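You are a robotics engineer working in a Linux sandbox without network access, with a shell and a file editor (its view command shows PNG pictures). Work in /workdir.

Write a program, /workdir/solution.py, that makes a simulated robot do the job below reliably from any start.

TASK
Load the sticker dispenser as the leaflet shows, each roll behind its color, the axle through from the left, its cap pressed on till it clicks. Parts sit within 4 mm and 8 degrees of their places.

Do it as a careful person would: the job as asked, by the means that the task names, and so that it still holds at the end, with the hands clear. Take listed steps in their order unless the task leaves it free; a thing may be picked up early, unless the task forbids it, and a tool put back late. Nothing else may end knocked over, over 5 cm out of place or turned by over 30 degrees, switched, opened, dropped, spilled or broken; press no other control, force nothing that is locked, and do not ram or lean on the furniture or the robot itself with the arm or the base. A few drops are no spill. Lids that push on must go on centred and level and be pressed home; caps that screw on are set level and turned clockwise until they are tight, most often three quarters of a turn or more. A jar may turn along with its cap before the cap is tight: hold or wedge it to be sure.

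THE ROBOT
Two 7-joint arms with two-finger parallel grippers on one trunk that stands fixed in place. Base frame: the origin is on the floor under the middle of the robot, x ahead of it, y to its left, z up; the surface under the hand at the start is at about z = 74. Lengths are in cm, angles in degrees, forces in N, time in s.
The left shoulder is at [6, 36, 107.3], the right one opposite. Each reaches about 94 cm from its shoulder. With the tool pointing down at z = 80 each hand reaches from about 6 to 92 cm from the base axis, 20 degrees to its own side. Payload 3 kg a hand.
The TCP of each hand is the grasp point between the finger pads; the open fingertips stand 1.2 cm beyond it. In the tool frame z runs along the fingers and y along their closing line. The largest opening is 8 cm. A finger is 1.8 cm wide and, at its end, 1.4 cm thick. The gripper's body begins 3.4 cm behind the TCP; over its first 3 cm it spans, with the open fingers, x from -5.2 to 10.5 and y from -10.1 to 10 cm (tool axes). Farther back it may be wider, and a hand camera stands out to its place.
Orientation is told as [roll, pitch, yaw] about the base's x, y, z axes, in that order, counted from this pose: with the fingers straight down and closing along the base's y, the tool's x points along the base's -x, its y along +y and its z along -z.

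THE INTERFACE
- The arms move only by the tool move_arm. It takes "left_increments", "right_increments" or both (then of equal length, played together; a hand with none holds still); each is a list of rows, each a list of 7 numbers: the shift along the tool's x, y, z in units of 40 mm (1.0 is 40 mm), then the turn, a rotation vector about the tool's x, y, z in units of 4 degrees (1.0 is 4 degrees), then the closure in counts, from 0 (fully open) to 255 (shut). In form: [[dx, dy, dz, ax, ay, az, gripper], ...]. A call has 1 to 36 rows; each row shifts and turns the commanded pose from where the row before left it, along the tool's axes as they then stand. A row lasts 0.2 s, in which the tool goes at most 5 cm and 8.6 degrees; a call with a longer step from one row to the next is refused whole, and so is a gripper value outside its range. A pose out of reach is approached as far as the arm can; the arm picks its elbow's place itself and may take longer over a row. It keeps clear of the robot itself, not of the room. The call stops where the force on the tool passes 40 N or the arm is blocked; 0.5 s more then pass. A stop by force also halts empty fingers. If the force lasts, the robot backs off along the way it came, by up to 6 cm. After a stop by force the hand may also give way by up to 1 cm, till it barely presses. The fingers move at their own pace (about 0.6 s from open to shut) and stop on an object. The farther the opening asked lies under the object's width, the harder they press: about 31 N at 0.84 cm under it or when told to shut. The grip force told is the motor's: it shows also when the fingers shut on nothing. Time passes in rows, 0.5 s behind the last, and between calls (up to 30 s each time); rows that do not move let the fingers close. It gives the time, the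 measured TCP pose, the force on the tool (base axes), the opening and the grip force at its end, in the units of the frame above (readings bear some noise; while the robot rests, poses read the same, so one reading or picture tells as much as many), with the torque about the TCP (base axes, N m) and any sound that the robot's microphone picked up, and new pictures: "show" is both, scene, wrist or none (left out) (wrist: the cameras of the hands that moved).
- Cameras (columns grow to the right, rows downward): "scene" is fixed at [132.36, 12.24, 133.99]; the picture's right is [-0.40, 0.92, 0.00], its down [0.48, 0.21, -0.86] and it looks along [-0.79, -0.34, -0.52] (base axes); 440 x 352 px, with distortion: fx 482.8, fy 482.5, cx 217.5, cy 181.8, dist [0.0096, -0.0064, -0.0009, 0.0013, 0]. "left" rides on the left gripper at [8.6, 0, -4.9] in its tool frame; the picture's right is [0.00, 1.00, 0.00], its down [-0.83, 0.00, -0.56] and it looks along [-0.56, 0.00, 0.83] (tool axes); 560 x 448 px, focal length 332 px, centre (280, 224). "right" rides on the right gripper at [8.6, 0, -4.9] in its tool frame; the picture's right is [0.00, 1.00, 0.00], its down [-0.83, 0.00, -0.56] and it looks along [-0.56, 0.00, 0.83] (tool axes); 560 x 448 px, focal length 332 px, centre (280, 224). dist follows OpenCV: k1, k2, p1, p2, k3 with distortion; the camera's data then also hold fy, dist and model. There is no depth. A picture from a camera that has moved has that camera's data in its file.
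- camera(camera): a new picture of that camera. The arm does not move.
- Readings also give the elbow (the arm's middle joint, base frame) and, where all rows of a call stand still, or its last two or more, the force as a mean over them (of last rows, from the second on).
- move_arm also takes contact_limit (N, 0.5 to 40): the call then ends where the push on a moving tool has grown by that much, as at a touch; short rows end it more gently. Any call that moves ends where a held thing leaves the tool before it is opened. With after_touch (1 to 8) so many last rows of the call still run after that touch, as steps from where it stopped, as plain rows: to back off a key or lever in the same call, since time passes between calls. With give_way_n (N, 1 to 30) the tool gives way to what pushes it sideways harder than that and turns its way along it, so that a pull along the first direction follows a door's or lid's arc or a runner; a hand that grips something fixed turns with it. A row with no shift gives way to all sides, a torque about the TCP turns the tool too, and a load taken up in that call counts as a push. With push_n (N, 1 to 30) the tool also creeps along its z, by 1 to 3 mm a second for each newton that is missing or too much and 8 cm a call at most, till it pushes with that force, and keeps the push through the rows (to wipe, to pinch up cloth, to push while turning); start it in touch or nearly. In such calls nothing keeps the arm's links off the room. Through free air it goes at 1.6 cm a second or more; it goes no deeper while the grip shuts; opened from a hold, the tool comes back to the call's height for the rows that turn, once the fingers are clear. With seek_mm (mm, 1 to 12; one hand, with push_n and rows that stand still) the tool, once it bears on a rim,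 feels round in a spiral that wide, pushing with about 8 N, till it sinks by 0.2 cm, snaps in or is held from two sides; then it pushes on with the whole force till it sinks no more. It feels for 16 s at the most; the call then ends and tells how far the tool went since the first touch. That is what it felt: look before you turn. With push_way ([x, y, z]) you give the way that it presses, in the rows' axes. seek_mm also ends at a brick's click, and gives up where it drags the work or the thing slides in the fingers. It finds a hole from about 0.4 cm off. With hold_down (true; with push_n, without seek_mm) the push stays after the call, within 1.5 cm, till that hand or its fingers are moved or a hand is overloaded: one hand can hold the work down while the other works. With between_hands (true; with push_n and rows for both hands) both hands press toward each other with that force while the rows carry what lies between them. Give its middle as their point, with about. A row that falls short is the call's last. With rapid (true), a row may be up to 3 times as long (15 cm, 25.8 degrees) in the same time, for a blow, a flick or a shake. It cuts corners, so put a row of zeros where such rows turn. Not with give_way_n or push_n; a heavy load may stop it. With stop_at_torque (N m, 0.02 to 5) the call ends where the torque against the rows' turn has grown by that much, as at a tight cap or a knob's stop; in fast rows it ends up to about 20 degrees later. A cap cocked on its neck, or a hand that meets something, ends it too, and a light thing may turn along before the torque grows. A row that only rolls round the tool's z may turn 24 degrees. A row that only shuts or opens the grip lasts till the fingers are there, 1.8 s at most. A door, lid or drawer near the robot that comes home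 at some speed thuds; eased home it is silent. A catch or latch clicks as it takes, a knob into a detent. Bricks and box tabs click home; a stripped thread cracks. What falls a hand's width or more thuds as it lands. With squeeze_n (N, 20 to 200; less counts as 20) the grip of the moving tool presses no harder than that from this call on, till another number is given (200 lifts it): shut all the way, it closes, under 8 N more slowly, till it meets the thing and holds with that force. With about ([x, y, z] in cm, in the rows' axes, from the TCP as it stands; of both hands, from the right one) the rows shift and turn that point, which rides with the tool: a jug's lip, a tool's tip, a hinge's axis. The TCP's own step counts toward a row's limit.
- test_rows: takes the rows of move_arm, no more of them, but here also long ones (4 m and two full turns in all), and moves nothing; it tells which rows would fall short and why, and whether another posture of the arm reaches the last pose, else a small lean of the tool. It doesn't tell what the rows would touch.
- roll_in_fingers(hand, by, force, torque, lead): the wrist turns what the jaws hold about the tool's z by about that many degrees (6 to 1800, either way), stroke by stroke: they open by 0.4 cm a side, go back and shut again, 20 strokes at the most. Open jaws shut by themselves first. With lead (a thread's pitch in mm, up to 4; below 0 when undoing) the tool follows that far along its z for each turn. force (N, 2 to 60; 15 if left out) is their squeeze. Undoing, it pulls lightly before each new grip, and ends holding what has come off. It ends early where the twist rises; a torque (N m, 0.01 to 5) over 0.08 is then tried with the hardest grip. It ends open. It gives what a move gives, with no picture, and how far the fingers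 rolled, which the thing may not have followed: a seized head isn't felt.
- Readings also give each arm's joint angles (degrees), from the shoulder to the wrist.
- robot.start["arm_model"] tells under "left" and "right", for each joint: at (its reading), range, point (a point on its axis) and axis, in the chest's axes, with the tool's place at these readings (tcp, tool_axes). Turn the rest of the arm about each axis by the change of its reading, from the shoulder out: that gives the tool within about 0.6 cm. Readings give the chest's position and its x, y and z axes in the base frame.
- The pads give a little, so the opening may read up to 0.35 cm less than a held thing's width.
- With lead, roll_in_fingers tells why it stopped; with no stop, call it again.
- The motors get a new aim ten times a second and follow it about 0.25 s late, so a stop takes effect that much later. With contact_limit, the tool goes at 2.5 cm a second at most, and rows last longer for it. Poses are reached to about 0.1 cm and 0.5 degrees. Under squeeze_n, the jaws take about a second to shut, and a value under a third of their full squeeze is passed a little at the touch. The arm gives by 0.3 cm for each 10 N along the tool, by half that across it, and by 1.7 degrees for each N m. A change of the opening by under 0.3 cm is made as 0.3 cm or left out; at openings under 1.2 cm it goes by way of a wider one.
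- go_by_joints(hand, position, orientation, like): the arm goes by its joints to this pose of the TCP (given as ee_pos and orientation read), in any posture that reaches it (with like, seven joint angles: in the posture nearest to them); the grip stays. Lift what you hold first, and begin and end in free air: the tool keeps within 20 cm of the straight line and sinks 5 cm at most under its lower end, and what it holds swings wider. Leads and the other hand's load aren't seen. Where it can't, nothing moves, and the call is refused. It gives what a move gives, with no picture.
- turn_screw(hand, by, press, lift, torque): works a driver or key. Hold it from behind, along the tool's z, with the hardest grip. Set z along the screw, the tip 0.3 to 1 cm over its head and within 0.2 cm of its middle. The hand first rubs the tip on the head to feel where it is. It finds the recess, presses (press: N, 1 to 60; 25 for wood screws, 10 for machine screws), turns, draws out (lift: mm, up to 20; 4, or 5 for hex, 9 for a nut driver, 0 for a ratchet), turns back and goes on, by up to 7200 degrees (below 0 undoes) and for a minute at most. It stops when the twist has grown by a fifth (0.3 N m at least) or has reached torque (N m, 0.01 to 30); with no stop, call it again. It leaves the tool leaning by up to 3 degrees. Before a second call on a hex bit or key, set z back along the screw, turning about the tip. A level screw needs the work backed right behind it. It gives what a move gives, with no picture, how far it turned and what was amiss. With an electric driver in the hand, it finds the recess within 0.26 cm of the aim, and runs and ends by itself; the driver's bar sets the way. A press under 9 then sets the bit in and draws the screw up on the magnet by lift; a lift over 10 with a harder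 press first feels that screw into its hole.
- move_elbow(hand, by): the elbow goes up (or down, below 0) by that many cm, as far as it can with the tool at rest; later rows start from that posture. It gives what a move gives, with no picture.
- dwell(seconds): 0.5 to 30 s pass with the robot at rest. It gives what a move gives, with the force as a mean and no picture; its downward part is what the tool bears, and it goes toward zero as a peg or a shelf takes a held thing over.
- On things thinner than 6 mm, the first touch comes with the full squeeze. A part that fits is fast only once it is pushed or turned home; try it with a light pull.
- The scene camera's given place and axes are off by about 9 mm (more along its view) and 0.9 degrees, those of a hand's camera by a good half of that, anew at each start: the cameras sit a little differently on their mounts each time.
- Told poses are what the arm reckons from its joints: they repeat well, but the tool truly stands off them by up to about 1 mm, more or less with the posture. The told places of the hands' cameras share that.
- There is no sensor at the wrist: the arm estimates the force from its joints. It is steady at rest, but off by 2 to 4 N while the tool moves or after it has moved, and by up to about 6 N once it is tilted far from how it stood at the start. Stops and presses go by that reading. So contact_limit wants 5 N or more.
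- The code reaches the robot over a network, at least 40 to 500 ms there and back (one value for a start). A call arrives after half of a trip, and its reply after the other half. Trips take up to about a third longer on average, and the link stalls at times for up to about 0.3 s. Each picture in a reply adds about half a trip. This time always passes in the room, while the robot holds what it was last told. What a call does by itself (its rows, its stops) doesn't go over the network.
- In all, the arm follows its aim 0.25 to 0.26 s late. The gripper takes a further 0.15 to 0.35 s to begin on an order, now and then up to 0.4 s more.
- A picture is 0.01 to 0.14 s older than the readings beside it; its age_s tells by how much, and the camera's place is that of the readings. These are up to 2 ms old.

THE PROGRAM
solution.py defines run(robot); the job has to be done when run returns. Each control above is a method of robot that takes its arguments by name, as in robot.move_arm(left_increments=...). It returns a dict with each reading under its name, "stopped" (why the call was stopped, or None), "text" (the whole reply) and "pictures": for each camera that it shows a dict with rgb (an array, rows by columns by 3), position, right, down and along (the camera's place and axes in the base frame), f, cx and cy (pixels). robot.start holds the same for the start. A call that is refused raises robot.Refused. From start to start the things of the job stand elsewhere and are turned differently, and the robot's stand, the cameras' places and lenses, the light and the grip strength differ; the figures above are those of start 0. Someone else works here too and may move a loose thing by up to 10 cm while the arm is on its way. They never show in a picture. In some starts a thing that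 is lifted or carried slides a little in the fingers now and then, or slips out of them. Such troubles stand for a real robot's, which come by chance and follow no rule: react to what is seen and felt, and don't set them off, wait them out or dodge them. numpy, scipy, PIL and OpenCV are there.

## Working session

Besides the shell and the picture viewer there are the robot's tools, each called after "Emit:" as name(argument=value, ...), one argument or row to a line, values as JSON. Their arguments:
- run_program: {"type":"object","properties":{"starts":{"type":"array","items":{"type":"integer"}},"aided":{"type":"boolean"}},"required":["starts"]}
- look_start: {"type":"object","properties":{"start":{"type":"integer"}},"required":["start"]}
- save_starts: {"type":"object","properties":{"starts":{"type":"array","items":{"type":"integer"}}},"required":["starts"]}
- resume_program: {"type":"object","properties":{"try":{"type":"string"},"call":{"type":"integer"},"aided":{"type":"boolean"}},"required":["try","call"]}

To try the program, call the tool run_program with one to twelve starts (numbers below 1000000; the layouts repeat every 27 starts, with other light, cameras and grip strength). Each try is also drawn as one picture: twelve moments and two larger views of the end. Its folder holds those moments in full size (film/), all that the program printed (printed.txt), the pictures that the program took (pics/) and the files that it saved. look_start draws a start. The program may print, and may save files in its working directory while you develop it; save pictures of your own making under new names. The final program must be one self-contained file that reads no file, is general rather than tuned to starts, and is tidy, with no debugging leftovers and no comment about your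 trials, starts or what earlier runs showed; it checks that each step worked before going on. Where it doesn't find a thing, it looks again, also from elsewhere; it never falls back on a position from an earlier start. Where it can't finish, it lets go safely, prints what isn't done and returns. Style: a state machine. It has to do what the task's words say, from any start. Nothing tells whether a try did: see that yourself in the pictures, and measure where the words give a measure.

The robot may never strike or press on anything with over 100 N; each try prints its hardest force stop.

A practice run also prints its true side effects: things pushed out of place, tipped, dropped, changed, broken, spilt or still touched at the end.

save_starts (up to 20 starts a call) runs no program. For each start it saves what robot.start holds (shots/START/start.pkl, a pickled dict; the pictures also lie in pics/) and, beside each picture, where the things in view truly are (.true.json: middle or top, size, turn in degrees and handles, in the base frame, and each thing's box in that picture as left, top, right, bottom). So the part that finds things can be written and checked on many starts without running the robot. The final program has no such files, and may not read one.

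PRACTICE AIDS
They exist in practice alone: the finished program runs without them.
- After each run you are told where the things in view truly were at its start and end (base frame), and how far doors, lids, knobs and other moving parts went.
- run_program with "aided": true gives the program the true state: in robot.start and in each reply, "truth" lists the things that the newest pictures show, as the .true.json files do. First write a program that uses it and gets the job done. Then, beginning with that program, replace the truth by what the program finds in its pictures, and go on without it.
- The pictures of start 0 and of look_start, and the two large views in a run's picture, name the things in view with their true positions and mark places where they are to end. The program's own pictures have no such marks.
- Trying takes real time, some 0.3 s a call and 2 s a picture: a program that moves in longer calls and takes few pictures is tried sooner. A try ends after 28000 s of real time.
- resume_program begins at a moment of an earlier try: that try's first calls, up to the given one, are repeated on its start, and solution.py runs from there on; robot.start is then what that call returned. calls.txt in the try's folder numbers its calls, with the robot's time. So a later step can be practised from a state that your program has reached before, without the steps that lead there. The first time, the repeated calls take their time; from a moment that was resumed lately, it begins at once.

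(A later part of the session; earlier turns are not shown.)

```bash
cd /workdir && ls && wc -l src/*.py && cat mk.sh && cat src/a_geom.py src/b_shapes.py
```

```text
ba.py
cal1.pkl
dv.py
ed.py
f2.py
f3.py
fitdim.py
fn.sh
frame0.pkl
frame1.pkl
hand.py
kin.py
lay.py
lg.sh
mc.sh
mk.sh
mn.py
mock.py
old
pads.pkl
par.sh
pics
q.py
q2.py
rc.py
rect.py
runs
shots
solution.py
src
start0
sv.py
svall.sh
t1.py
t10.py
t11.py
t11.sh
t12.py
t13.py
t14.py
t15.py
t16.py
t17.py
t18.py
t19.py
t2.py
t20.py
t21.py
t22.py
t23.py
t24.py
t25.py
t26.py
t27.py
t28.py
t29.py
t3.py
t30.py
t31.py
t32.py
t33.py
t34.py
t35.py
t36.py
t37.py
t38.py
t39.py
t4.py
t40.py
t41.py
t42.py
t43.py
t44.py
t45.py
t46.py
t5.py
t6.py
t7.py
t8.py
t9.py
tr.py
v
vs.py
   156 src/a_geom.py
   238 src/b_shapes.py
   298 src/c_vision.py
   354 src/d_bench.py
   344 src/e_plan.py
   110 src/f_hand.py
   435 src/g_job.py
    90 src/z_dev.py
  2025 total
cd /workdir
cat src/a_geom.py src/b_shapes.py src/c_vision.py src/d_bench.py src/e_plan.py src/f_hand.py src/g_job.py > solution.py
if [ "$1" = final ]; then sed -i '/self\.dbg/d; /self\.cost = /d' solution.py; else cat src/z_dev.py >> solution.py; fi
python -c "import ast;ast.parse(open('solution.py').read())"
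import collections
import contextlib
import dataclasses
import enum
import functools
import itertools
import operator

import cv2
import numpy as np
from scipy import ndimage
from scipy.spatial.transform import Rotation

# Lengths are in cm, angles in degrees. A pose is a 4 x 4 matrix; most helpers take stacks of them.

X, Y, Z = AXES = np.eye(3)
FIRST = operator.itemgetter(0)


def unit(v):
    return v / (np.linalg.norm(v, axis=-1, keepdims=True) + 1e-12)


def grid(*ranges):
    return np.stack(np.meshgrid(*ranges, indexing="ij"), -1).reshape(-1, len(ranges))


def steps(reach, step):
    return np.arange(-round(reach / step), round(reach / step) + 1) * step


def shift(x=0.0, y=0.0, z=0.0):
    offset = np.stack(np.broadcast_arrays(x, y, z), -1)
    pose = np.tile(np.eye(4), offset.shape[:-1] + (1, 1))
    pose[..., :3, 3] = offset
    return pose


def turn(axis, angle):
    angle = np.radians(np.asarray(angle, float))[..., None, None]
    cross = np.zeros((4, 4))
    cross[:3, :3] = np.cross(AXES, axis)
    return np.eye(4) + np.sin(angle) * cross + (1 - np.cos(angle)) * (cross @ cross)


def twist(offset, rotvec):
    pose = shift(*np.transpose(offset))
    pose[..., :3, :3] = Rotation.from_rotvec(rotvec).as_matrix()
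    return pose


def raised(pose, height):
    return shift(0, 0, height) @ pose


def attitude(pose):
    return shift(*-where(pose)) @ pose


def inverse(pose):
    return np.linalg.inv(pose)


def carry(pose, points):
    return np.insert(points, 3, 1, -1) @ np.swapaxes(pose[..., :3, :], -1, -2).copy()


def coordinates(pose, points):
    """Like carry for a single pose, but with x, y and z as three arrays."""
    return (pose[:3, :3] @ points.reshape(-1, 3).T + pose[:3, 3:]).reshape((3,) + points.shape[:-1])


def where(pose):
    return pose[..., :3, 3]


def rotvec(pose):
    return Rotation.from_matrix(pose[..., :3, :3]).as_rotvec()


def heading(pose):
    return np.degrees(np.arctan2(pose[..., 1, 0], pose[..., 0, 0]))


def apart(a, b):
    """Distance and angle between two poses."""
    return np.linalg.norm(where(a) - where(b)), np.degrees(np.linalg.norm(rotvec(inverse(a) @ b)))


def within(a, b, distance, angle):
    return max(np.divide(apart(a, b), (distance, angle))) < 1


def between(a, b, count):
    """Poses along the straight way from a (left out) to b."""
    spin = rotvec(inverse(a) @ b)
    return np.array([shift(*(where(b) - where(a)) * t) @ a @ twist(0 * X, spin * t)
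                     for t in np.arange(1, count + 1) / count])


FINGERS_DOWN = turn(Y, 180)


class Kinematics:
    """One arm's joints, from the model that the robot gives."""

    def __init__(self, start, side):
        model = start["arm_model"][side]
        self.chest = shift(*start["chest position"])
        self.chest[:3, :3] = np.transpose(start["chest axes"])
        self.axes = unit(np.array(model["axis"]))
        self.mirror = np.sign(self.axes[0, 2])
        self.points = np.array(model["point"])
        self.at = np.array(model["at"])
        self.low, self.high = np.transpose(model["range"])
        self.tool = shift(*model["tcp"])
        self.tool[:3, :3] = Rotation.from_matrix(np.transpose(model["tool_axes"])).as_matrix()
        self.shoulder = carry(self.chest, self.points[:1])[0]

    def forward(self, joints):
        """The tool's pose, and a point on and the direction of each joint's axis."""
        link, points, axes = np.tile(self.chest, joints.shape[:-1] + (1, 1)), [], []
        for j, (axis, point) in enumerate(zip(self.axes, self.points)):
            points.append(link[..., :3, :3] @ point + where(link))
            axes.append(link[..., :3, :3] @ axis)
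            step = turn(axis, joints[..., j] - self.at[j])
            step[..., :3, 3] = point - step[..., :3, :3] @ point
            link = link @ step
        return link @ self.tool, np.stack(points, -2), np.stack(axes, -2)

    def step(self, joints, goal, free=np.ones(7)):
        """The least change of the free joints that brings the tool toward goal, and the miss before it."""
        tool, points, axes = self.forward(joints)
        swing = 0.5 * np.cross(tool[..., :3, :3], goal[..., :3, :3], axis=-2).sum(-1)
        miss = np.concatenate([(where(goal) - where(tool)) / 30, swing], -1)
        slope = np.concatenate([np.cross(axes, where(tool)[..., None, :] - points) / 30, axes], -1) * free[:, None]
        normal = np.swapaxes(slope, -1, -2) @ slope + 1e-4 * np.eye(6)
        change = np.degrees(slope @ np.linalg.solve(normal, miss[..., None]))[..., 0]
        change /= np.maximum(1, abs(change).max(-1, keepdims=True) / 25)
        return joints + change, 30 * np.linalg.norm(miss, axis=-1)

    def solve(self, goals):
        """Joints that reach the goals with the elbow straight above the arm; NaN where there are none."""
        reach = where(goals) - 20 * goals[..., :3, 2] - self.shoulder
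        stretch = np.clip((np.linalg.norm(reach, axis=-1) - 40) / 40, 0, 1)
        joints = np.array([0, 0, 0, 140, 0, 45, -45]) + stretch[..., None] * [0, 50, 0, -70, 0, 10, 0]
        joints[..., 0] = np.degrees(np.arctan2(reach[..., 1], reach[..., 0])) * self.mirror
        tool, _, axes = self.forward(joints)
        local = inverse(tool) @ goals
        roll = np.degrees(np.arctan2(local[..., 1, 0] - local[..., 0, 1], local[..., 0, 0] + local[..., 1, 1]))
        joints[..., 6] += roll * np.sign((axes[..., 6, :] * tool[..., :3, 2]).sum(-1))
        for _ in range(12):
            joints, miss = self.step(joints, goals, np.arange(7) != 2)
        middle = (self.low[6] + self.high[6]) / 2
        joints[..., 6] = (joints[..., 6] - middle + 180) % 360 - 180 + middle
        return np.where(miss[..., None] < 0.05, joints, np.nan)


class Solids:
    """Blocks and rods: a pose and half sizes for each. A rod lies along its own x."""

    def __init__(self, poses=(), halves=(), rods=()):
        self.poses = np.reshape(poses, (-1, 4, 4))
        self.halves = np.reshape(halves, (-1, 3))
        self.rods = np.array(rods, bool)

    def __add__(self, other):
        return Solids(np.r_[self.poses, other.poses], np.r_[self.halves, other.halves], np.r_[self.rods, other.rods])

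    def at(self, pose):
        return Solids(pose @ self.poses, self.halves, self.rods)

    def __getitem__(self, chosen):
        return Solids(self.poses[chosen], self.halves[chosen], self.rods[chosen])

    def around(self, a, b, radius):
        """The solids that may come within radius of the line from a to b."""
        offsets, way = where(self.poses) - a, b - a
        offsets = offsets - np.clip(offsets @ way / (way @ way + 1e-9), 0, 1)[:, None] * way
        return self[np.linalg.norm(offsets, axis=1) < radius + np.linalg.norm(self.halves, axis=1)]

    def distance(self, points):
        """How far each point lies outside the nearest solid; below 0 inside."""
        least = np.full(points.shape[:-1], np.inf)
        for back, half, rod in zip(inverse(self.poses), self.halves, self.rods):
            x, y, z = abs(coordinates(back, points))
            over = [x - half[0], np.hypot(y, z) - half[1]] if rod else [x - half[0], y - half[1], z - half[2]]
            outside = np.sqrt(sum(np.maximum(side, 0) ** 2 for side in over))
            least = np.minimum(least, outside + np.minimum(np.maximum.reduce(over), 0))
        return least

    def hide(self, points, eye):
        """Which points lie behind a solid, seen from the eye."""
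        hidden = np.zeros(points.shape[:-1], bool)
        for back, half, rod in zip(inverse(self.poses), self.halves - 0.02, self.rods):
            start = coordinates(back, points)
            ray = coordinates(back, eye + np.zeros(points.shape[:-2] + (3,)))[..., None] - start + 1e-9
            enter, leave = 0, 1
            for k in range(1 if rod else 3):
                middle, spread = -start[k] / ray[k], half[k] / abs(ray[k])
                enter, leave = np.maximum(enter, middle - spread), np.minimum(leave, middle + spread)
            if rod:
                square = ray[1] ** 2 + ray[2] ** 2
                middle = -(start[1] * ray[1] + start[2] * ray[2]) / square
                spread = np.sqrt(np.maximum(middle ** 2 - (start[1] ** 2 + start[2] ** 2 - half[1] ** 2) / square, 0))
                enter, leave = np.maximum(enter, middle - spread), np.minimum(leave, middle + spread)
            hidden |= leave > enter
        return hidden


def block(x, y, z):
    """The block that fills three ranges."""
    ends = np.array([x, y, z], float)
    return Solids(shift(*ends.mean(1)), np.ptp(ends, axis=1) / 2, [False])


def span(half, middle=0.0):
    return middle - half, middle + half


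def circle(pose, radius, count=12):
    """Points round a pose's x."""
    return where(pose @ turn(X, np.arange(count) * 360 / count) @ shift(0, radius))


ALONG_Z = turn(Y, -90)


class Shape:
    """What a thing looks like: its solids, points along its edges, patches of known colour, and what covers these."""

    def __init__(self, step=0.5):
        self.step, self.solids, self.cover = step, Solids(), Solids()
        self.points, self.tangents = np.zeros((2, 0, 3))
        self.outlined, self.patches, self.bores = [], [], []

    def line(self, a, b):
        way = np.subtract(b, a)
        count = max(2, round(np.linalg.norm(way) / self.step))
        self.points = np.r_[self.points, a + np.linspace(0, 1, count + 2)[1:-1, None] * way]
        self.tangents = np.r_[self.tangents, np.tile(unit(way), (count, 1))]

    def rectangle(self, x, y, z):
        corners = [(x[0], y[0], z), (x[1], y[0], z), (x[1], y[1], z), (x[0], y[1], z)]
        for k in range(4):
            self.line(corners[k - 1], corners[k])

    def ring(self, pose, radius, count=14):
        self.points = np.r_[self.points, circle(pose, radius, count)]
        self.tangents = np.r_[self.tangents, circle(attitude(pose) @ turn(X, 90), 1, count)]

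    def box(self, x, y, z, foot=True):
        self.solids += block(x, y, z)
        for level in z if foot else z[1:]:
            self.rectangle(x, y, level)
        for corner in itertools.product(x, y):
            self.line((*corner, z[0]), (*corner, z[1]))

    def rod(self, pose, x, radius, rims=14):
        self.solids += Solids(pose @ shift(np.mean(x)), (np.ptp(x) / 2, radius, radius), [True])
        self.outlined.append((pose, np.linspace(*x, max(3, round(np.ptp(x) / self.step)) + 2)[1:-1], radius))
        for end in x if rims else ():
            self.ring(pose @ shift(end), radius, rims)

    def patch(self, tint, x, y, z, pose=shift()):
        self.patches.append((tint, carry(pose, grid(*map(np.atleast_1d, (x, y, z))))))

    def bore(self, mouth, face):
        """A dark hole that opens toward its mouth's -x, with points of the face beside it."""
        self.bores.append((mouth, circle(mouth, 0.2), face))

    def take_in(self, solids):
        self.solids += solids
        self.cover += solids

    @property
    def radius(self):
        return np.linalg.norm(self.points, axis=1).mean()

    def edges(self, eye):
        """Points and directions of the edges, with the outlines that the rods show to the eye."""
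        lead = eye.shape[:-1] + (1, 1)
        points, tangents = [np.tile(self.points, lead)], [self.tangents]
        for pose, stations, radius in self.outlined:
            axis, ray = pose[:3, 0], eye - where(pose)
            ray = ray - (ray @ axis)[..., None] * axis
            lean = np.minimum(radius / np.linalg.norm(ray, axis=-1, keepdims=True), 1)
            for side in (-1, 1):
                out = lean * unit(ray) + side * np.sqrt(1 - lean ** 2) * np.cross(axis, unit(ray))
                points.append(where(pose) + radius * out[..., None, :] + stations[:, None] * axis)
                tangents.append(np.tile(axis, (len(stations), 1)))
        return np.concatenate(points, -2), np.concatenate(tangents)


# The dispenser's axes: x along the axle from the left to the right, y to the back, z up from the table.
# Each part's own axes are those that it has when it is in its place.
AXLE_Y, AXLE_Z, WALL_X, SLOT_X, PIN_X, PIN_Y = 1.4, 4.4, 6.05, 2.017, 5.8, -3.42
BAYS = {"green": -4.04, "yellow": 0.0, "red": 4.04}


def frame_shape():
    shape = Shape()
    shape.box(span(7.5), span(5.5), (0, 1.18), foot=False)
    shape.patch("blue", (0, -4, 4), (1.4, -3, 4.6), 1.5)
    shape.patch("table", span(9), span(7), 0)
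    for side in (-1, 1):
        shape.box((side * 5.545, side * WALL_X), span(3.51, 1.41), (1.18, 6))
        shape.ring(shift(side * 5.545, AXLE_Y, AXLE_Z), 0.6)
        shape.ring(shift(side * WALL_X, AXLE_Y, AXLE_Z), 0.7)
        shape.box(span(0.54, side * SLOT_X), span(3.85, 1.41), (1.18, 2.8), foot=False)
        shape.rectangle(span(0.374, side * SLOT_X), span(3.71, 1.41), 2.8)
        post = shift(side * PIN_X, PIN_Y) @ ALONG_Z
        shape.rod(post, (1.18, 2.6), 0.59, rims=10)
        shape.rod(post, (2.6, 4.0), 0.28, rims=0)
        shape.ring(post @ shift(4.3), 0.18, 6)
        shape.solids += block(span(5.5), (AXLE_Y + side * 2.2, AXLE_Y + side * 2.43), (1.18, 2.4))
    for tint, x in BAYS.items():
        shape.rectangle(span(1.68, x), span(0.63, -4.714), 1.18)
        shape.patch(tint, span(1.35, x), span(0.3, -4.714), 1.18)
        for y in span(2.43, AXLE_Y):
            shape.line((x - 1.3, y, 2.58), (x + 1.3, y, 2.58))
    return shape


def plate_shape(tint):
    shape = Shape()
    shape.box(span(0.2), span(3.5), span(3.7))
    for x in span(0.2):
        shape.ring(shift(x, 0, -0.5), 0.72, 18)
    shape.patch(tint, 0, (0, -2.7, 2.7), (1.7, 2.8))
    shape.patch("pale", 0, (0, -1.5, 1.5, -3, 3), 3.65)
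    return shape


def roll_shape(tint):
    shape = Shape()
    shape.rod(shift(), span(1.25), 2.8, rims=28)
    for x in span(1.25):
        shape.ring(shift(x), 1.25)
    shape.patch(tint, (0, -0.8, 0.8), (0, -1.5, 1.5), (0, -1.5, 1.5))
    return shape


def axle_shape():
    shape = Shape(0.7)
    shape.rod(shift(), (-7.58, -5.83), 1.1)
    shape.rod(shift(), (-5.83, 6.9), 0.5, rims=0)
    shape.patch("metal", (-4, -2, 0, 2, 4, 6), 0, 0)
    shape.patch("black", (-6.7, -6.3, -7.1), span(0.5), 0)
    return shape


def cap_shape():
    shape = Shape(0.4)
    shape.rod(shift(), span(1.0), 1.1, rims=20)
    shape.bore(shift(-1), circle(shift(-1), 0.8))
    shape.patch("black", (0, -0.5, 0.5), span(0.5), span(0.5))
    shape.patch("table", 0, span(2), span(2))
    return shape


def bar_shape():
    shape = Shape()
    shape.box(span(6.6), span(0.7), span(0.7))
    for x, z in itertools.product(span(PIN_X), span(0.7)):
        mouth = shift(x, 0, z) @ turn(Y, 90 * np.sign(z))
        shape.ring(mouth, 0.39)
        shape.bore(mouth, grid(span(0.2, 0.82 * x), steps(0.3, 0.3), [z]))
    shape.patch("metal or grey", (0, -1.6, 1.6, -3.2, 3.2, -4.8, 4.8), 0, 0)
    shape.patch("table", (-7, 0, 7), span(2.2), 0)
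    return shape


def leaflet_shape():
    """The leaflet, from the middle of its foot; it leans back toward +y."""
    shape, board = Shape(1.5), shift(0, 0, 0.45) @ turn(X, 60)
    for x in (-21, -10.1, 0, 10.1, 21):
        shape.line(*carry(board, np.array([(x, 1, 0), (x, 25, 0)])))
    for y in (0, 13.7, 30.1):
        shape.line(*carry(board, np.array([(-21, y, 0), (21, y, 0)])))
    for x in (0, -19.5, 19.5):
        shape.patch("pale", span(0.5, x), (1.5, 12.5), 0, board)
    shape.patch("table", steps(18, 9), -1.5, 0)
    for x in span(24):
        shape.patch("table", x, (1, 3, 5), 0)
    shape.solids = block(span(21), (0, 30.1), (-0.5, 0)).at(board) + block(span(20), (9, 19), (0, 14))
    return shape


def table_edge_shape():
    shape = Shape(1.2)
    shape.line((-30, 0, 0), (30, 0, 0))
    shape.patch("table", steps(25, 5), 1, 0)
    return shape
```

```bash
cd /workdir && cat src/c_vision.py
```

```text
MOUNT = shift(8.6, 0, -4.9) @ turn(Y, -34.26) @ turn(Z, 90)
# Colours as log(red / green), log(blue / green) and log(green), counted from the table's: middle and spread.
TINTS = {"table": ((0, 0, 0), (0.03, 0.05, 0.4)), "black": ((-0.07, 0.17, -1.4), (0.08, 0.12, 0.55)),
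         "blue": ((-0.21, 0.38, -0.9), (0.08, 0.12, 0.45)), "pale": ((-0.08, 0.17, 0.1), (0.06, 0.07, 0.5)),
         "metal": ((-0.07, 0.16, -0.1), (0.06, 0.09, 0.5)),
         "grey": ((-0.02, 0.08, -0.3), (0.05, 0.08, 0.25)), "green": ((-0.7, -0.45, -0.5), (0.35, 0.35, 1)),
         "red": ((0.8, 0.1, -0.9), (0.4, 0.25, 1)), "yellow": ((0.03, -1.0, 0), (0.12, 0.45, 1)),
         "dark": ((0, 0.1, -1.5), (0.3, 0.3, 0.6))}
DIRECTIONS = 8


def pad_shape(gap):
    """The two fingers at an opening, with the edges of their dark pads that the hand's camera sees."""
    shape = Shape(0.12)
    for side in (1, -1):
        for a, b in (((0.6, 0.25, 1.027), (0.6, 0.8, 1.027)), ((0.9, 0.892, -0.55), (0.9, 0.869, 0.8)),
                     ((0.85, 0.768, -0.728), (-0.65, 0.761, -0.728)), ((-0.72, 0.25, -0.758), (-0.72, 0.7, -0.758))):
            shape.line(*((np.array([a, b]) + [0, gap / 2, 0]) * [1, side, 1]))
        shape.patch("dark", (0.7, -0.5), side * (gap / 2 + np.array([0.1, 0.6])), (-0.55, 0.75))
    return shape


def finger_blocks(gap):
    return sum((block(span(0.9), (side * gap / 2, side * (gap / 2 + 1.37)), (-0.75, 1.15))
                + block(span(1.0), (side * (gap / 2 + 0.8), side * (gap / 2 + 2.5)), (-3.6, -0.9))
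                for side in (-1, 1)), Solids())


class Body:
    """A pose to be fitted: on the table, or riding with a hand's tool. It strays from home by about slack."""

    def __init__(self, shape, pose, slack, hand=None):
        self.shape, self.pose, self.home, self.slack, self.hand = shape, pose, pose, slack, hand
        self.support = 0.0

    def placed(self, view, poses=None):
        poses = self.pose if poses is None else poses
        return view.tool @ poses if self.hand else poses

    def strayed(self):
        return np.r_[where(self.pose) - where(self.home), rotvec(self.pose @ inverse(self.home))]

    def slope(self, view, points, pull):
        """How the edge points move across their edges in the picture as this pose shifts and turns."""
        axes = view.tool[:3, :3] if self.hand else AXES
        return np.c_[pull @ axes, np.cross(points - where(self.placed(view)), pull) @ axes]

    def nudge(self, change):
        self.pose = twist(where(self.pose) + change[:3], change[3:]) @ attitude(self.pose)


class View:
    """A picture of a hand's camera."""

    def __init__(self, hand, picture, gap):
        told = shift(*picture["position"])
        told[:3, :3] = Rotation.from_matrix(np.c_[picture["right"], picture["down"], picture["along"]]).as_matrix()
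        self.hand, self.tool, self.gap = hand, told @ inverse(MOUNT), gap
        self.focal, self.centre = picture["f"], np.array([picture["cx"], picture["cy"]]) - 0.5
        self.rgb = picture["rgb"].astype(np.float32) / 255
        self.size = np.array(self.rgb.shape[1::-1])
        self.whole = np.pad(np.ones(self.size[::-1] - 12, np.uint8), 6)
        root = np.sqrt(self.rgb + 0.01)
        light = root @ np.float32([0.3, 0.55, 0.15])
        channels = np.dstack([light, 0.7 * (root[..., 0] - root[..., 1]), 0.7 * (light - root[..., 2])])
        self.image = cv2.GaussianBlur(channels, (0, 0), 0.6)
        logs = np.log(cv2.blur(self.rgb, (3, 3)) + 0.02)
        self.colours = np.dstack([logs[..., 0] - logs[..., 1], logs[..., 2] - logs[..., 1], logs[..., 1]])
        self.glare = (logs.max(-1) > 0) & (logs.min(-1) > -0.5)

    @property
    def camera(self):
        return self.hand.mount.placed(self)

    def project(self, points):
        x, y, z = coordinates(inverse(self.camera), points)
        scale = self.focal / np.maximum(z, 1e-3)
        return np.stack([x * scale + self.centre[0], y * scale + self.centre[1]], -1)

    def past_fingers(self):
        mask = self.whole.copy()
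        fingers = finger_blocks(self.gap).at(self.tool)
        for corners in carry(fingers.poses, grid(*[span(1)] * 3) * (fingers.halves[:, None] + 0.05)):
            cv2.fillConvexPoly(mask, cv2.convexHull(self.project(corners).astype(np.int32)), 0)
        return mask

    def shows(self, pixels, shape=None):
        """Which pixels lie inside the picture and, unless the shape is the pads', clear of the fingers."""
        return self.read(self.whole if shape is PADS else self.past_fingers, pixels) > 0

    def read(self, layers, pixels):
        columns, rows = (np.clip(pixels[..., k] + 0.5, 0, self.size[k] - 1).astype(int) for k in (0, 1))
        return layers[rows, columns]

    def tinted(self, tint):
        """How well each pixel goes with a colour, from 0 to 1. Where there is glare, it may look washed out."""
        if " or " in tint:
            return np.maximum(*map(self.tinted, tint.split(" or ")))
        middle, spread = np.array(TINTS[tint])
        off = cv2.transform(self.colours, np.c_[np.diag(1 / spread), -(self.hand.table_colour + middle) / spread])
        off[self.glare] -= np.clip(off[self.glare], (-0.1, 0, 0) / spread, (0, 0.15, 0) / spread)
        return np.exp(cv2.transform(off ** 2, np.full((1, 3), -0.5)))

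    def lines(self):
        """For each pixel and direction, how plainly an edge across that direction runs nearby."""
        dx, dy = (cv2.Sobel(self.image, -1, *order, scale=1 / 8) for order in ((1, 0), (0, 1)))
        power = (dx ** 2 + dy ** 2).sum(-1) + 1e-9
        layers = []
        for angle in np.arange(DIRECTIONS, dtype=np.float32) * np.pi / DIRECTIONS:
            share = ((dx * np.cos(angle) + dy * np.sin(angle)) ** 2).sum(-1) / power
            layer = cv2.blur(share ** 8 * power / (power + 0.012 ** 2), (3, 3))
            layers.append(cv2.GaussianBlur(cv2.dilate(layer, np.ones((3, 3))), (0, 0), 1.5))
        return np.dstack(layers) - 0.7 * np.mean(layers, 0)[..., None]

    def discount(self, known, level):
        """Lets the lines count for little where known solids hide the table at its level."""
        pixels = grid(*(np.arange(2, size, 4) for size in self.size[::-1]))[:, ::-1]
        rays, eye = np.insert((pixels - self.centre) / self.focal, 2, 1, 1) @ self.camera[:3, :3].T, where(self.camera)
        ground = eye + rays * (level - eye[2]) / np.minimum(rays[:, 2:], -0.1)
        bare = cv2.erode(np.float32(~known.hide(ground, eye)).reshape(self.size[::-1] // 4), np.ones((3, 3)))
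        self.lines = self.lines * (0.3 + 0.7 * cv2.resize(bare, self.size))[..., None]

    def edges(self, shape, poses, screens, every=1):
        """A shape's edge points, their pixels, the directions across the edges, and which are in sight."""
        eye = where(inverse(poses) @ self.camera)
        local, tangents = (part[..., ::every, :] for part in shape.edges(eye))
        points = carry(poses, local)
        pixels = self.project(points)
        along = self.project(carry(poses, local + 0.01 * tangents)) - pixels
        middle = points.reshape(-1, 3).mean(0)
        screens = screens.around(middle, where(self.camera), np.linalg.norm(points - middle, axis=-1).max())
        seen = self.shows(pixels, shape) & ~shape.solids.hide(local, eye) & ~screens.hide(points, where(self.camera))
        return points, pixels, unit(along[..., ::-1] * [1, -1]), seen

    def nearest_edges(self, pixels, normals, reach):
        """How far along each normal the picture has an edge, and how plain that edge is (0 to 1)."""
        steps = np.arange(-reach - 1, reach + 1.01, 0.5)
        profile = 0
        for aside in (-1.5, -0.5, 0.5, 1.5):
            at = (pixels + aside * normals[:, ::-1] * [1, -1])[:, None] + steps[:, None] * normals[:, None]
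            profile += cv2.remap(self.image, at.astype(np.float32), None, cv2.INTER_CUBIC,
                                 borderMode=cv2.BORDER_REPLICATE) / 4
        slope, steps = np.linalg.norm(profile[:, 2:] - profile[:, :-2], axis=2), steps[2:-2]
        before, here, after = slope[:, :-2], slope[:, 1:-1], slope[:, 2:]
        merit = ((here > before) & (here >= after) & (here > 0.008)) * np.sqrt(np.minimum(here, 0.1))
        merit = merit * np.exp(-0.5 * (steps / (0.6 * reach)) ** 2)
        best = np.arange(len(merit)), merit.argmax(1)
        offsets = steps[best[1]] + (before - after)[best] / (4 * np.minimum((before - 2 * here + after)[best], -1e-9))
        found = merit[best] > 0
        return np.where(found, offsets, 0), found * np.minimum(here[best] / 0.04, 1)


def fit(sightings, free, reaches=(6, 4, 3, 2, 2, 1.5)):
    """Moves the free bodies till the edges of each sighting (view, body, screens) lie on those in its picture."""
    for body in free:
        body.support = 0.0
    for reach in reaches:
        slopes, offsets, weights, owners = [], [], [], []
        for view, body, screens in sightings:
            points, pixels, normals, seen = view.edges(body.shape, body.placed(view), screens)
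            if seen.sum() < 4:
                continue
            points, pixels, normals = points[seen], pixels[seen], normals[seen]
            offset, weight = view.nearest_edges(pixels, normals, reach)
            pull = np.stack([((view.project(points + 1e-4 * axis) - pixels) * normals).sum(1) / 1e-4
                             for axis in AXES], 1)
            slopes.append(np.hstack([((other is body) - (other is view.hand.mount)) * other.slope(view, points, pull)
                                     for other in free]))
            offsets.append(offset)
            weights.append(weight)
            owners += [body] * len(offset)
        if not slopes:
            return
        slope, offset, weight = map(np.concatenate, (slopes, offsets, weights))
        firmness = np.concatenate([np.r_[body.slack[:3], np.radians(body.slack[3:])] for body in free]) ** -2
        strayed = np.concatenate([body.strayed() for body in free])
        miss = offset
        for _ in range(5):
            trust = weight / (1 + (miss / (0.3 * reach)) ** 2)
            change = np.linalg.solve(slope.T * trust @ slope + np.diag(firmness),
                                     slope.T @ (trust * offset) - firmness * strayed)
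            miss = offset - slope @ change
        for body, part in zip(free, change.reshape(-1, 6)):
            body.nudge(part)
    for body in set(owners):
        own = np.array([owner is body for owner in owners])
        hits = np.minimum(2 * weight, 1) * np.exp(-(1.5 * miss / reach) ** 2)
        body.support = hits[own].sum() / (own.sum() + 0.15 * len(body.shape.points))


def colour_marks(body, poses, views, screens=Solids()):
    """For each pose, how well the pictures show the body's colours where they should be."""
    marks, back = [], inverse(poses)
    eyes = [where(back @ (view.hand.mount.pose if body.hand else view.camera)) for view in views]
    for tint, spots in body.shape.patches:
        if tint == "table" and body.hand:
            continue
        total, count, points = 0.1 * len(spots), 0.3 * len(spots), carry(poses, spots)
        for view, eye in zip(views, eyes):
            placed = carry(view.tool, points) if body.hand else points
            pixels = view.project(placed)
            shown = view.shows(pixels, body.shape) & ~screens.hide(placed, where(view.camera))
            shown &= ~body.shape.cover.hide(np.broadcast_to(spots, points.shape), eye)
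            total = total + (view.read(view.tinted(tint), pixels) * shown).sum(-1)
            count = count + shown.sum(-1)
        marks.append(np.log(total / count))
    return np.exp(np.mean(marks, 0))


def edge_marks(body, poses, views, blur=0):
    """For each pose, how well the pictures show the body's edges where they should be, give or take blur pixels."""
    total, count = 0, 0
    for view in views:
        lines = cv2.GaussianBlur(view.lines, (0, 0), blur) * np.hypot(1, blur / 3) if blur else view.lines
        _, pixels, normals, seen = view.edges(body.shape, body.placed(view, poses), Solids(),
                                              1 + len(body.shape.points) // (25 if blur else 150))
        direction = np.rint(np.arctan2(normals[..., 1], normals[..., 0]) / np.pi * DIRECTIONS).astype(int)
        marks = np.take_along_axis(view.read(lines, pixels), direction[..., None] % DIRECTIONS, -1)[..., 0]
        total, count = total + (marks * seen).sum(-1), count + seen.sum(-1)
    return total / (count + 0.15 * seen.shape[-1])


def ranked(body, poses, views, blur=0):
    """The likeliest of many poses, the best first."""
    colour = colour_marks(body, poses, views)
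    likely = np.argsort(-colour)[:800]
    return poses[likely[np.argsort(-edge_marks(body, poses[likely], views, blur) - 0.5 * colour[likely])]]


def best_of(body, poses, views, screens, tries=3, reaches=(6, 4, 3, 2, 2, 1.5)):
    """Gives the body the best of the first few unlike poses, fitted to the edges. Returns a mark from 0 to 1."""
    results = []
    while len(poses) and len(results) < tries:
        body.pose = body.home = poses[0]
        fit([(view, body, screens) for view in views], [body], reaches)
        results.append((body.support * np.sqrt(colour_marks(body, body.pose, views, screens)), body.pose, body.home))
        spots = carry(poses, np.vstack([spots for _, spots in body.shape.patches]))
        unlike = np.linalg.norm(spots[:, :, None] - spots[0], axis=-1).min(-1).max(-1)
        poses = poses[unlike > 0.3 + body.shape.radius / 8]
    mark, body.pose, body.home = max(results, key=FIRST)
    return mark


def resting_poses(shape, rest, spots, views, screens, step):
    """Poses worth a closer look for a shape that rests on the table at one of the spots."""
    places = spots + where(rest)
    total, count = 0, 0.3
    for view in views:
        pixels = view.project(places)
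        seen = view.shows(pixels) & ~screens.hide(places, where(view.camera))
        total = total + seen * view.read(cv2.dilate(view.tinted(shape.patches[0][0]), np.ones((7, 7))), pixels)
        count = count + seen
    marks = total / count * (screens.distance(places) > 0.8)
    likely = np.argsort(-marks)[:np.clip((marks > 0.6 * marks.max()).sum(), 1, 1500)]
    count = int(2 * np.pi * shape.radius / step)
    return (shift(*spots[likely].T)[:, None] @ turn(Z, np.arange(count) * 360 / count) @ rest).reshape(-1, 4, 4)


def tumbled_poses(body, spots, views, obstacles):
    """Poses worth a closer look for a body that leans anyhow over one of the spots: random ones, shaken to fit."""
    dice, points = np.random.default_rng(0), body.shape.edges(X + Y)[0]
    points = points[::len(points) // 14]

    def marks(poses, blur):
        room = obstacles.distance(carry(poses, points)).min(-1)
        result, able = np.full(len(poses), -1.0), abs(room) < 0.6 + blur / 10
        result[able] = edge_marks(body, poses[able], views, blur) + 0.25 * colour_marks(body, poses[able], views)
        return result

    count = 60000
    poses = twist(dice.choice(spots, count) + np.outer(dice.uniform(0, 11, count), Z),
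                  Rotation.from_quat(dice.normal(size=(count, 4))).as_rotvec())
    best = marks(poses, 9)
    for kept, blur in ((600, 7), (300, 5), (150, 4), (100, 3), (80, 2), (60, 1.5), (60, 1)):
        shakes = dice.normal(size=(2, kept * 30, 3)) * blur / 9 * np.tile(np.linspace(0, 1, 30), kept)[:, None] ** 0.5
        poses = np.repeat(poses[np.argsort(-best)[:kept]], 30, 0) @ twist(shakes[0], shakes[1] / body.shape.radius)
        best = marks(poses, blur).reshape(kept, 30)
        poses, best = poses[30 * np.arange(kept) + best.argmax(1)], best.max(1)
    return poses[np.argsort(-best)]


def bores_shown(shape, pose, views, screens):
    """How plainly the pictures show a shape's dark holes; below 0 where they show that there are none."""
    total = 0
    for view, (mouth, *spots) in itertools.product(views, shape.bores):
        points, facing = carry(pose, np.vstack(spots)), -unit(where(inverse(pose @ mouth) @ view.camera))[0]
        pixels = view.project(points)
        if facing > 0.3 and (view.shows(pixels) & ~screens.hide(points, where(view.camera))).all():
            hole, face = map(np.median, np.split(view.read(view.colours, pixels)[:, 2], [len(spots[0])]))
            total += face - hole - 0.3
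    return total


PADS = pad_shape(8)
```

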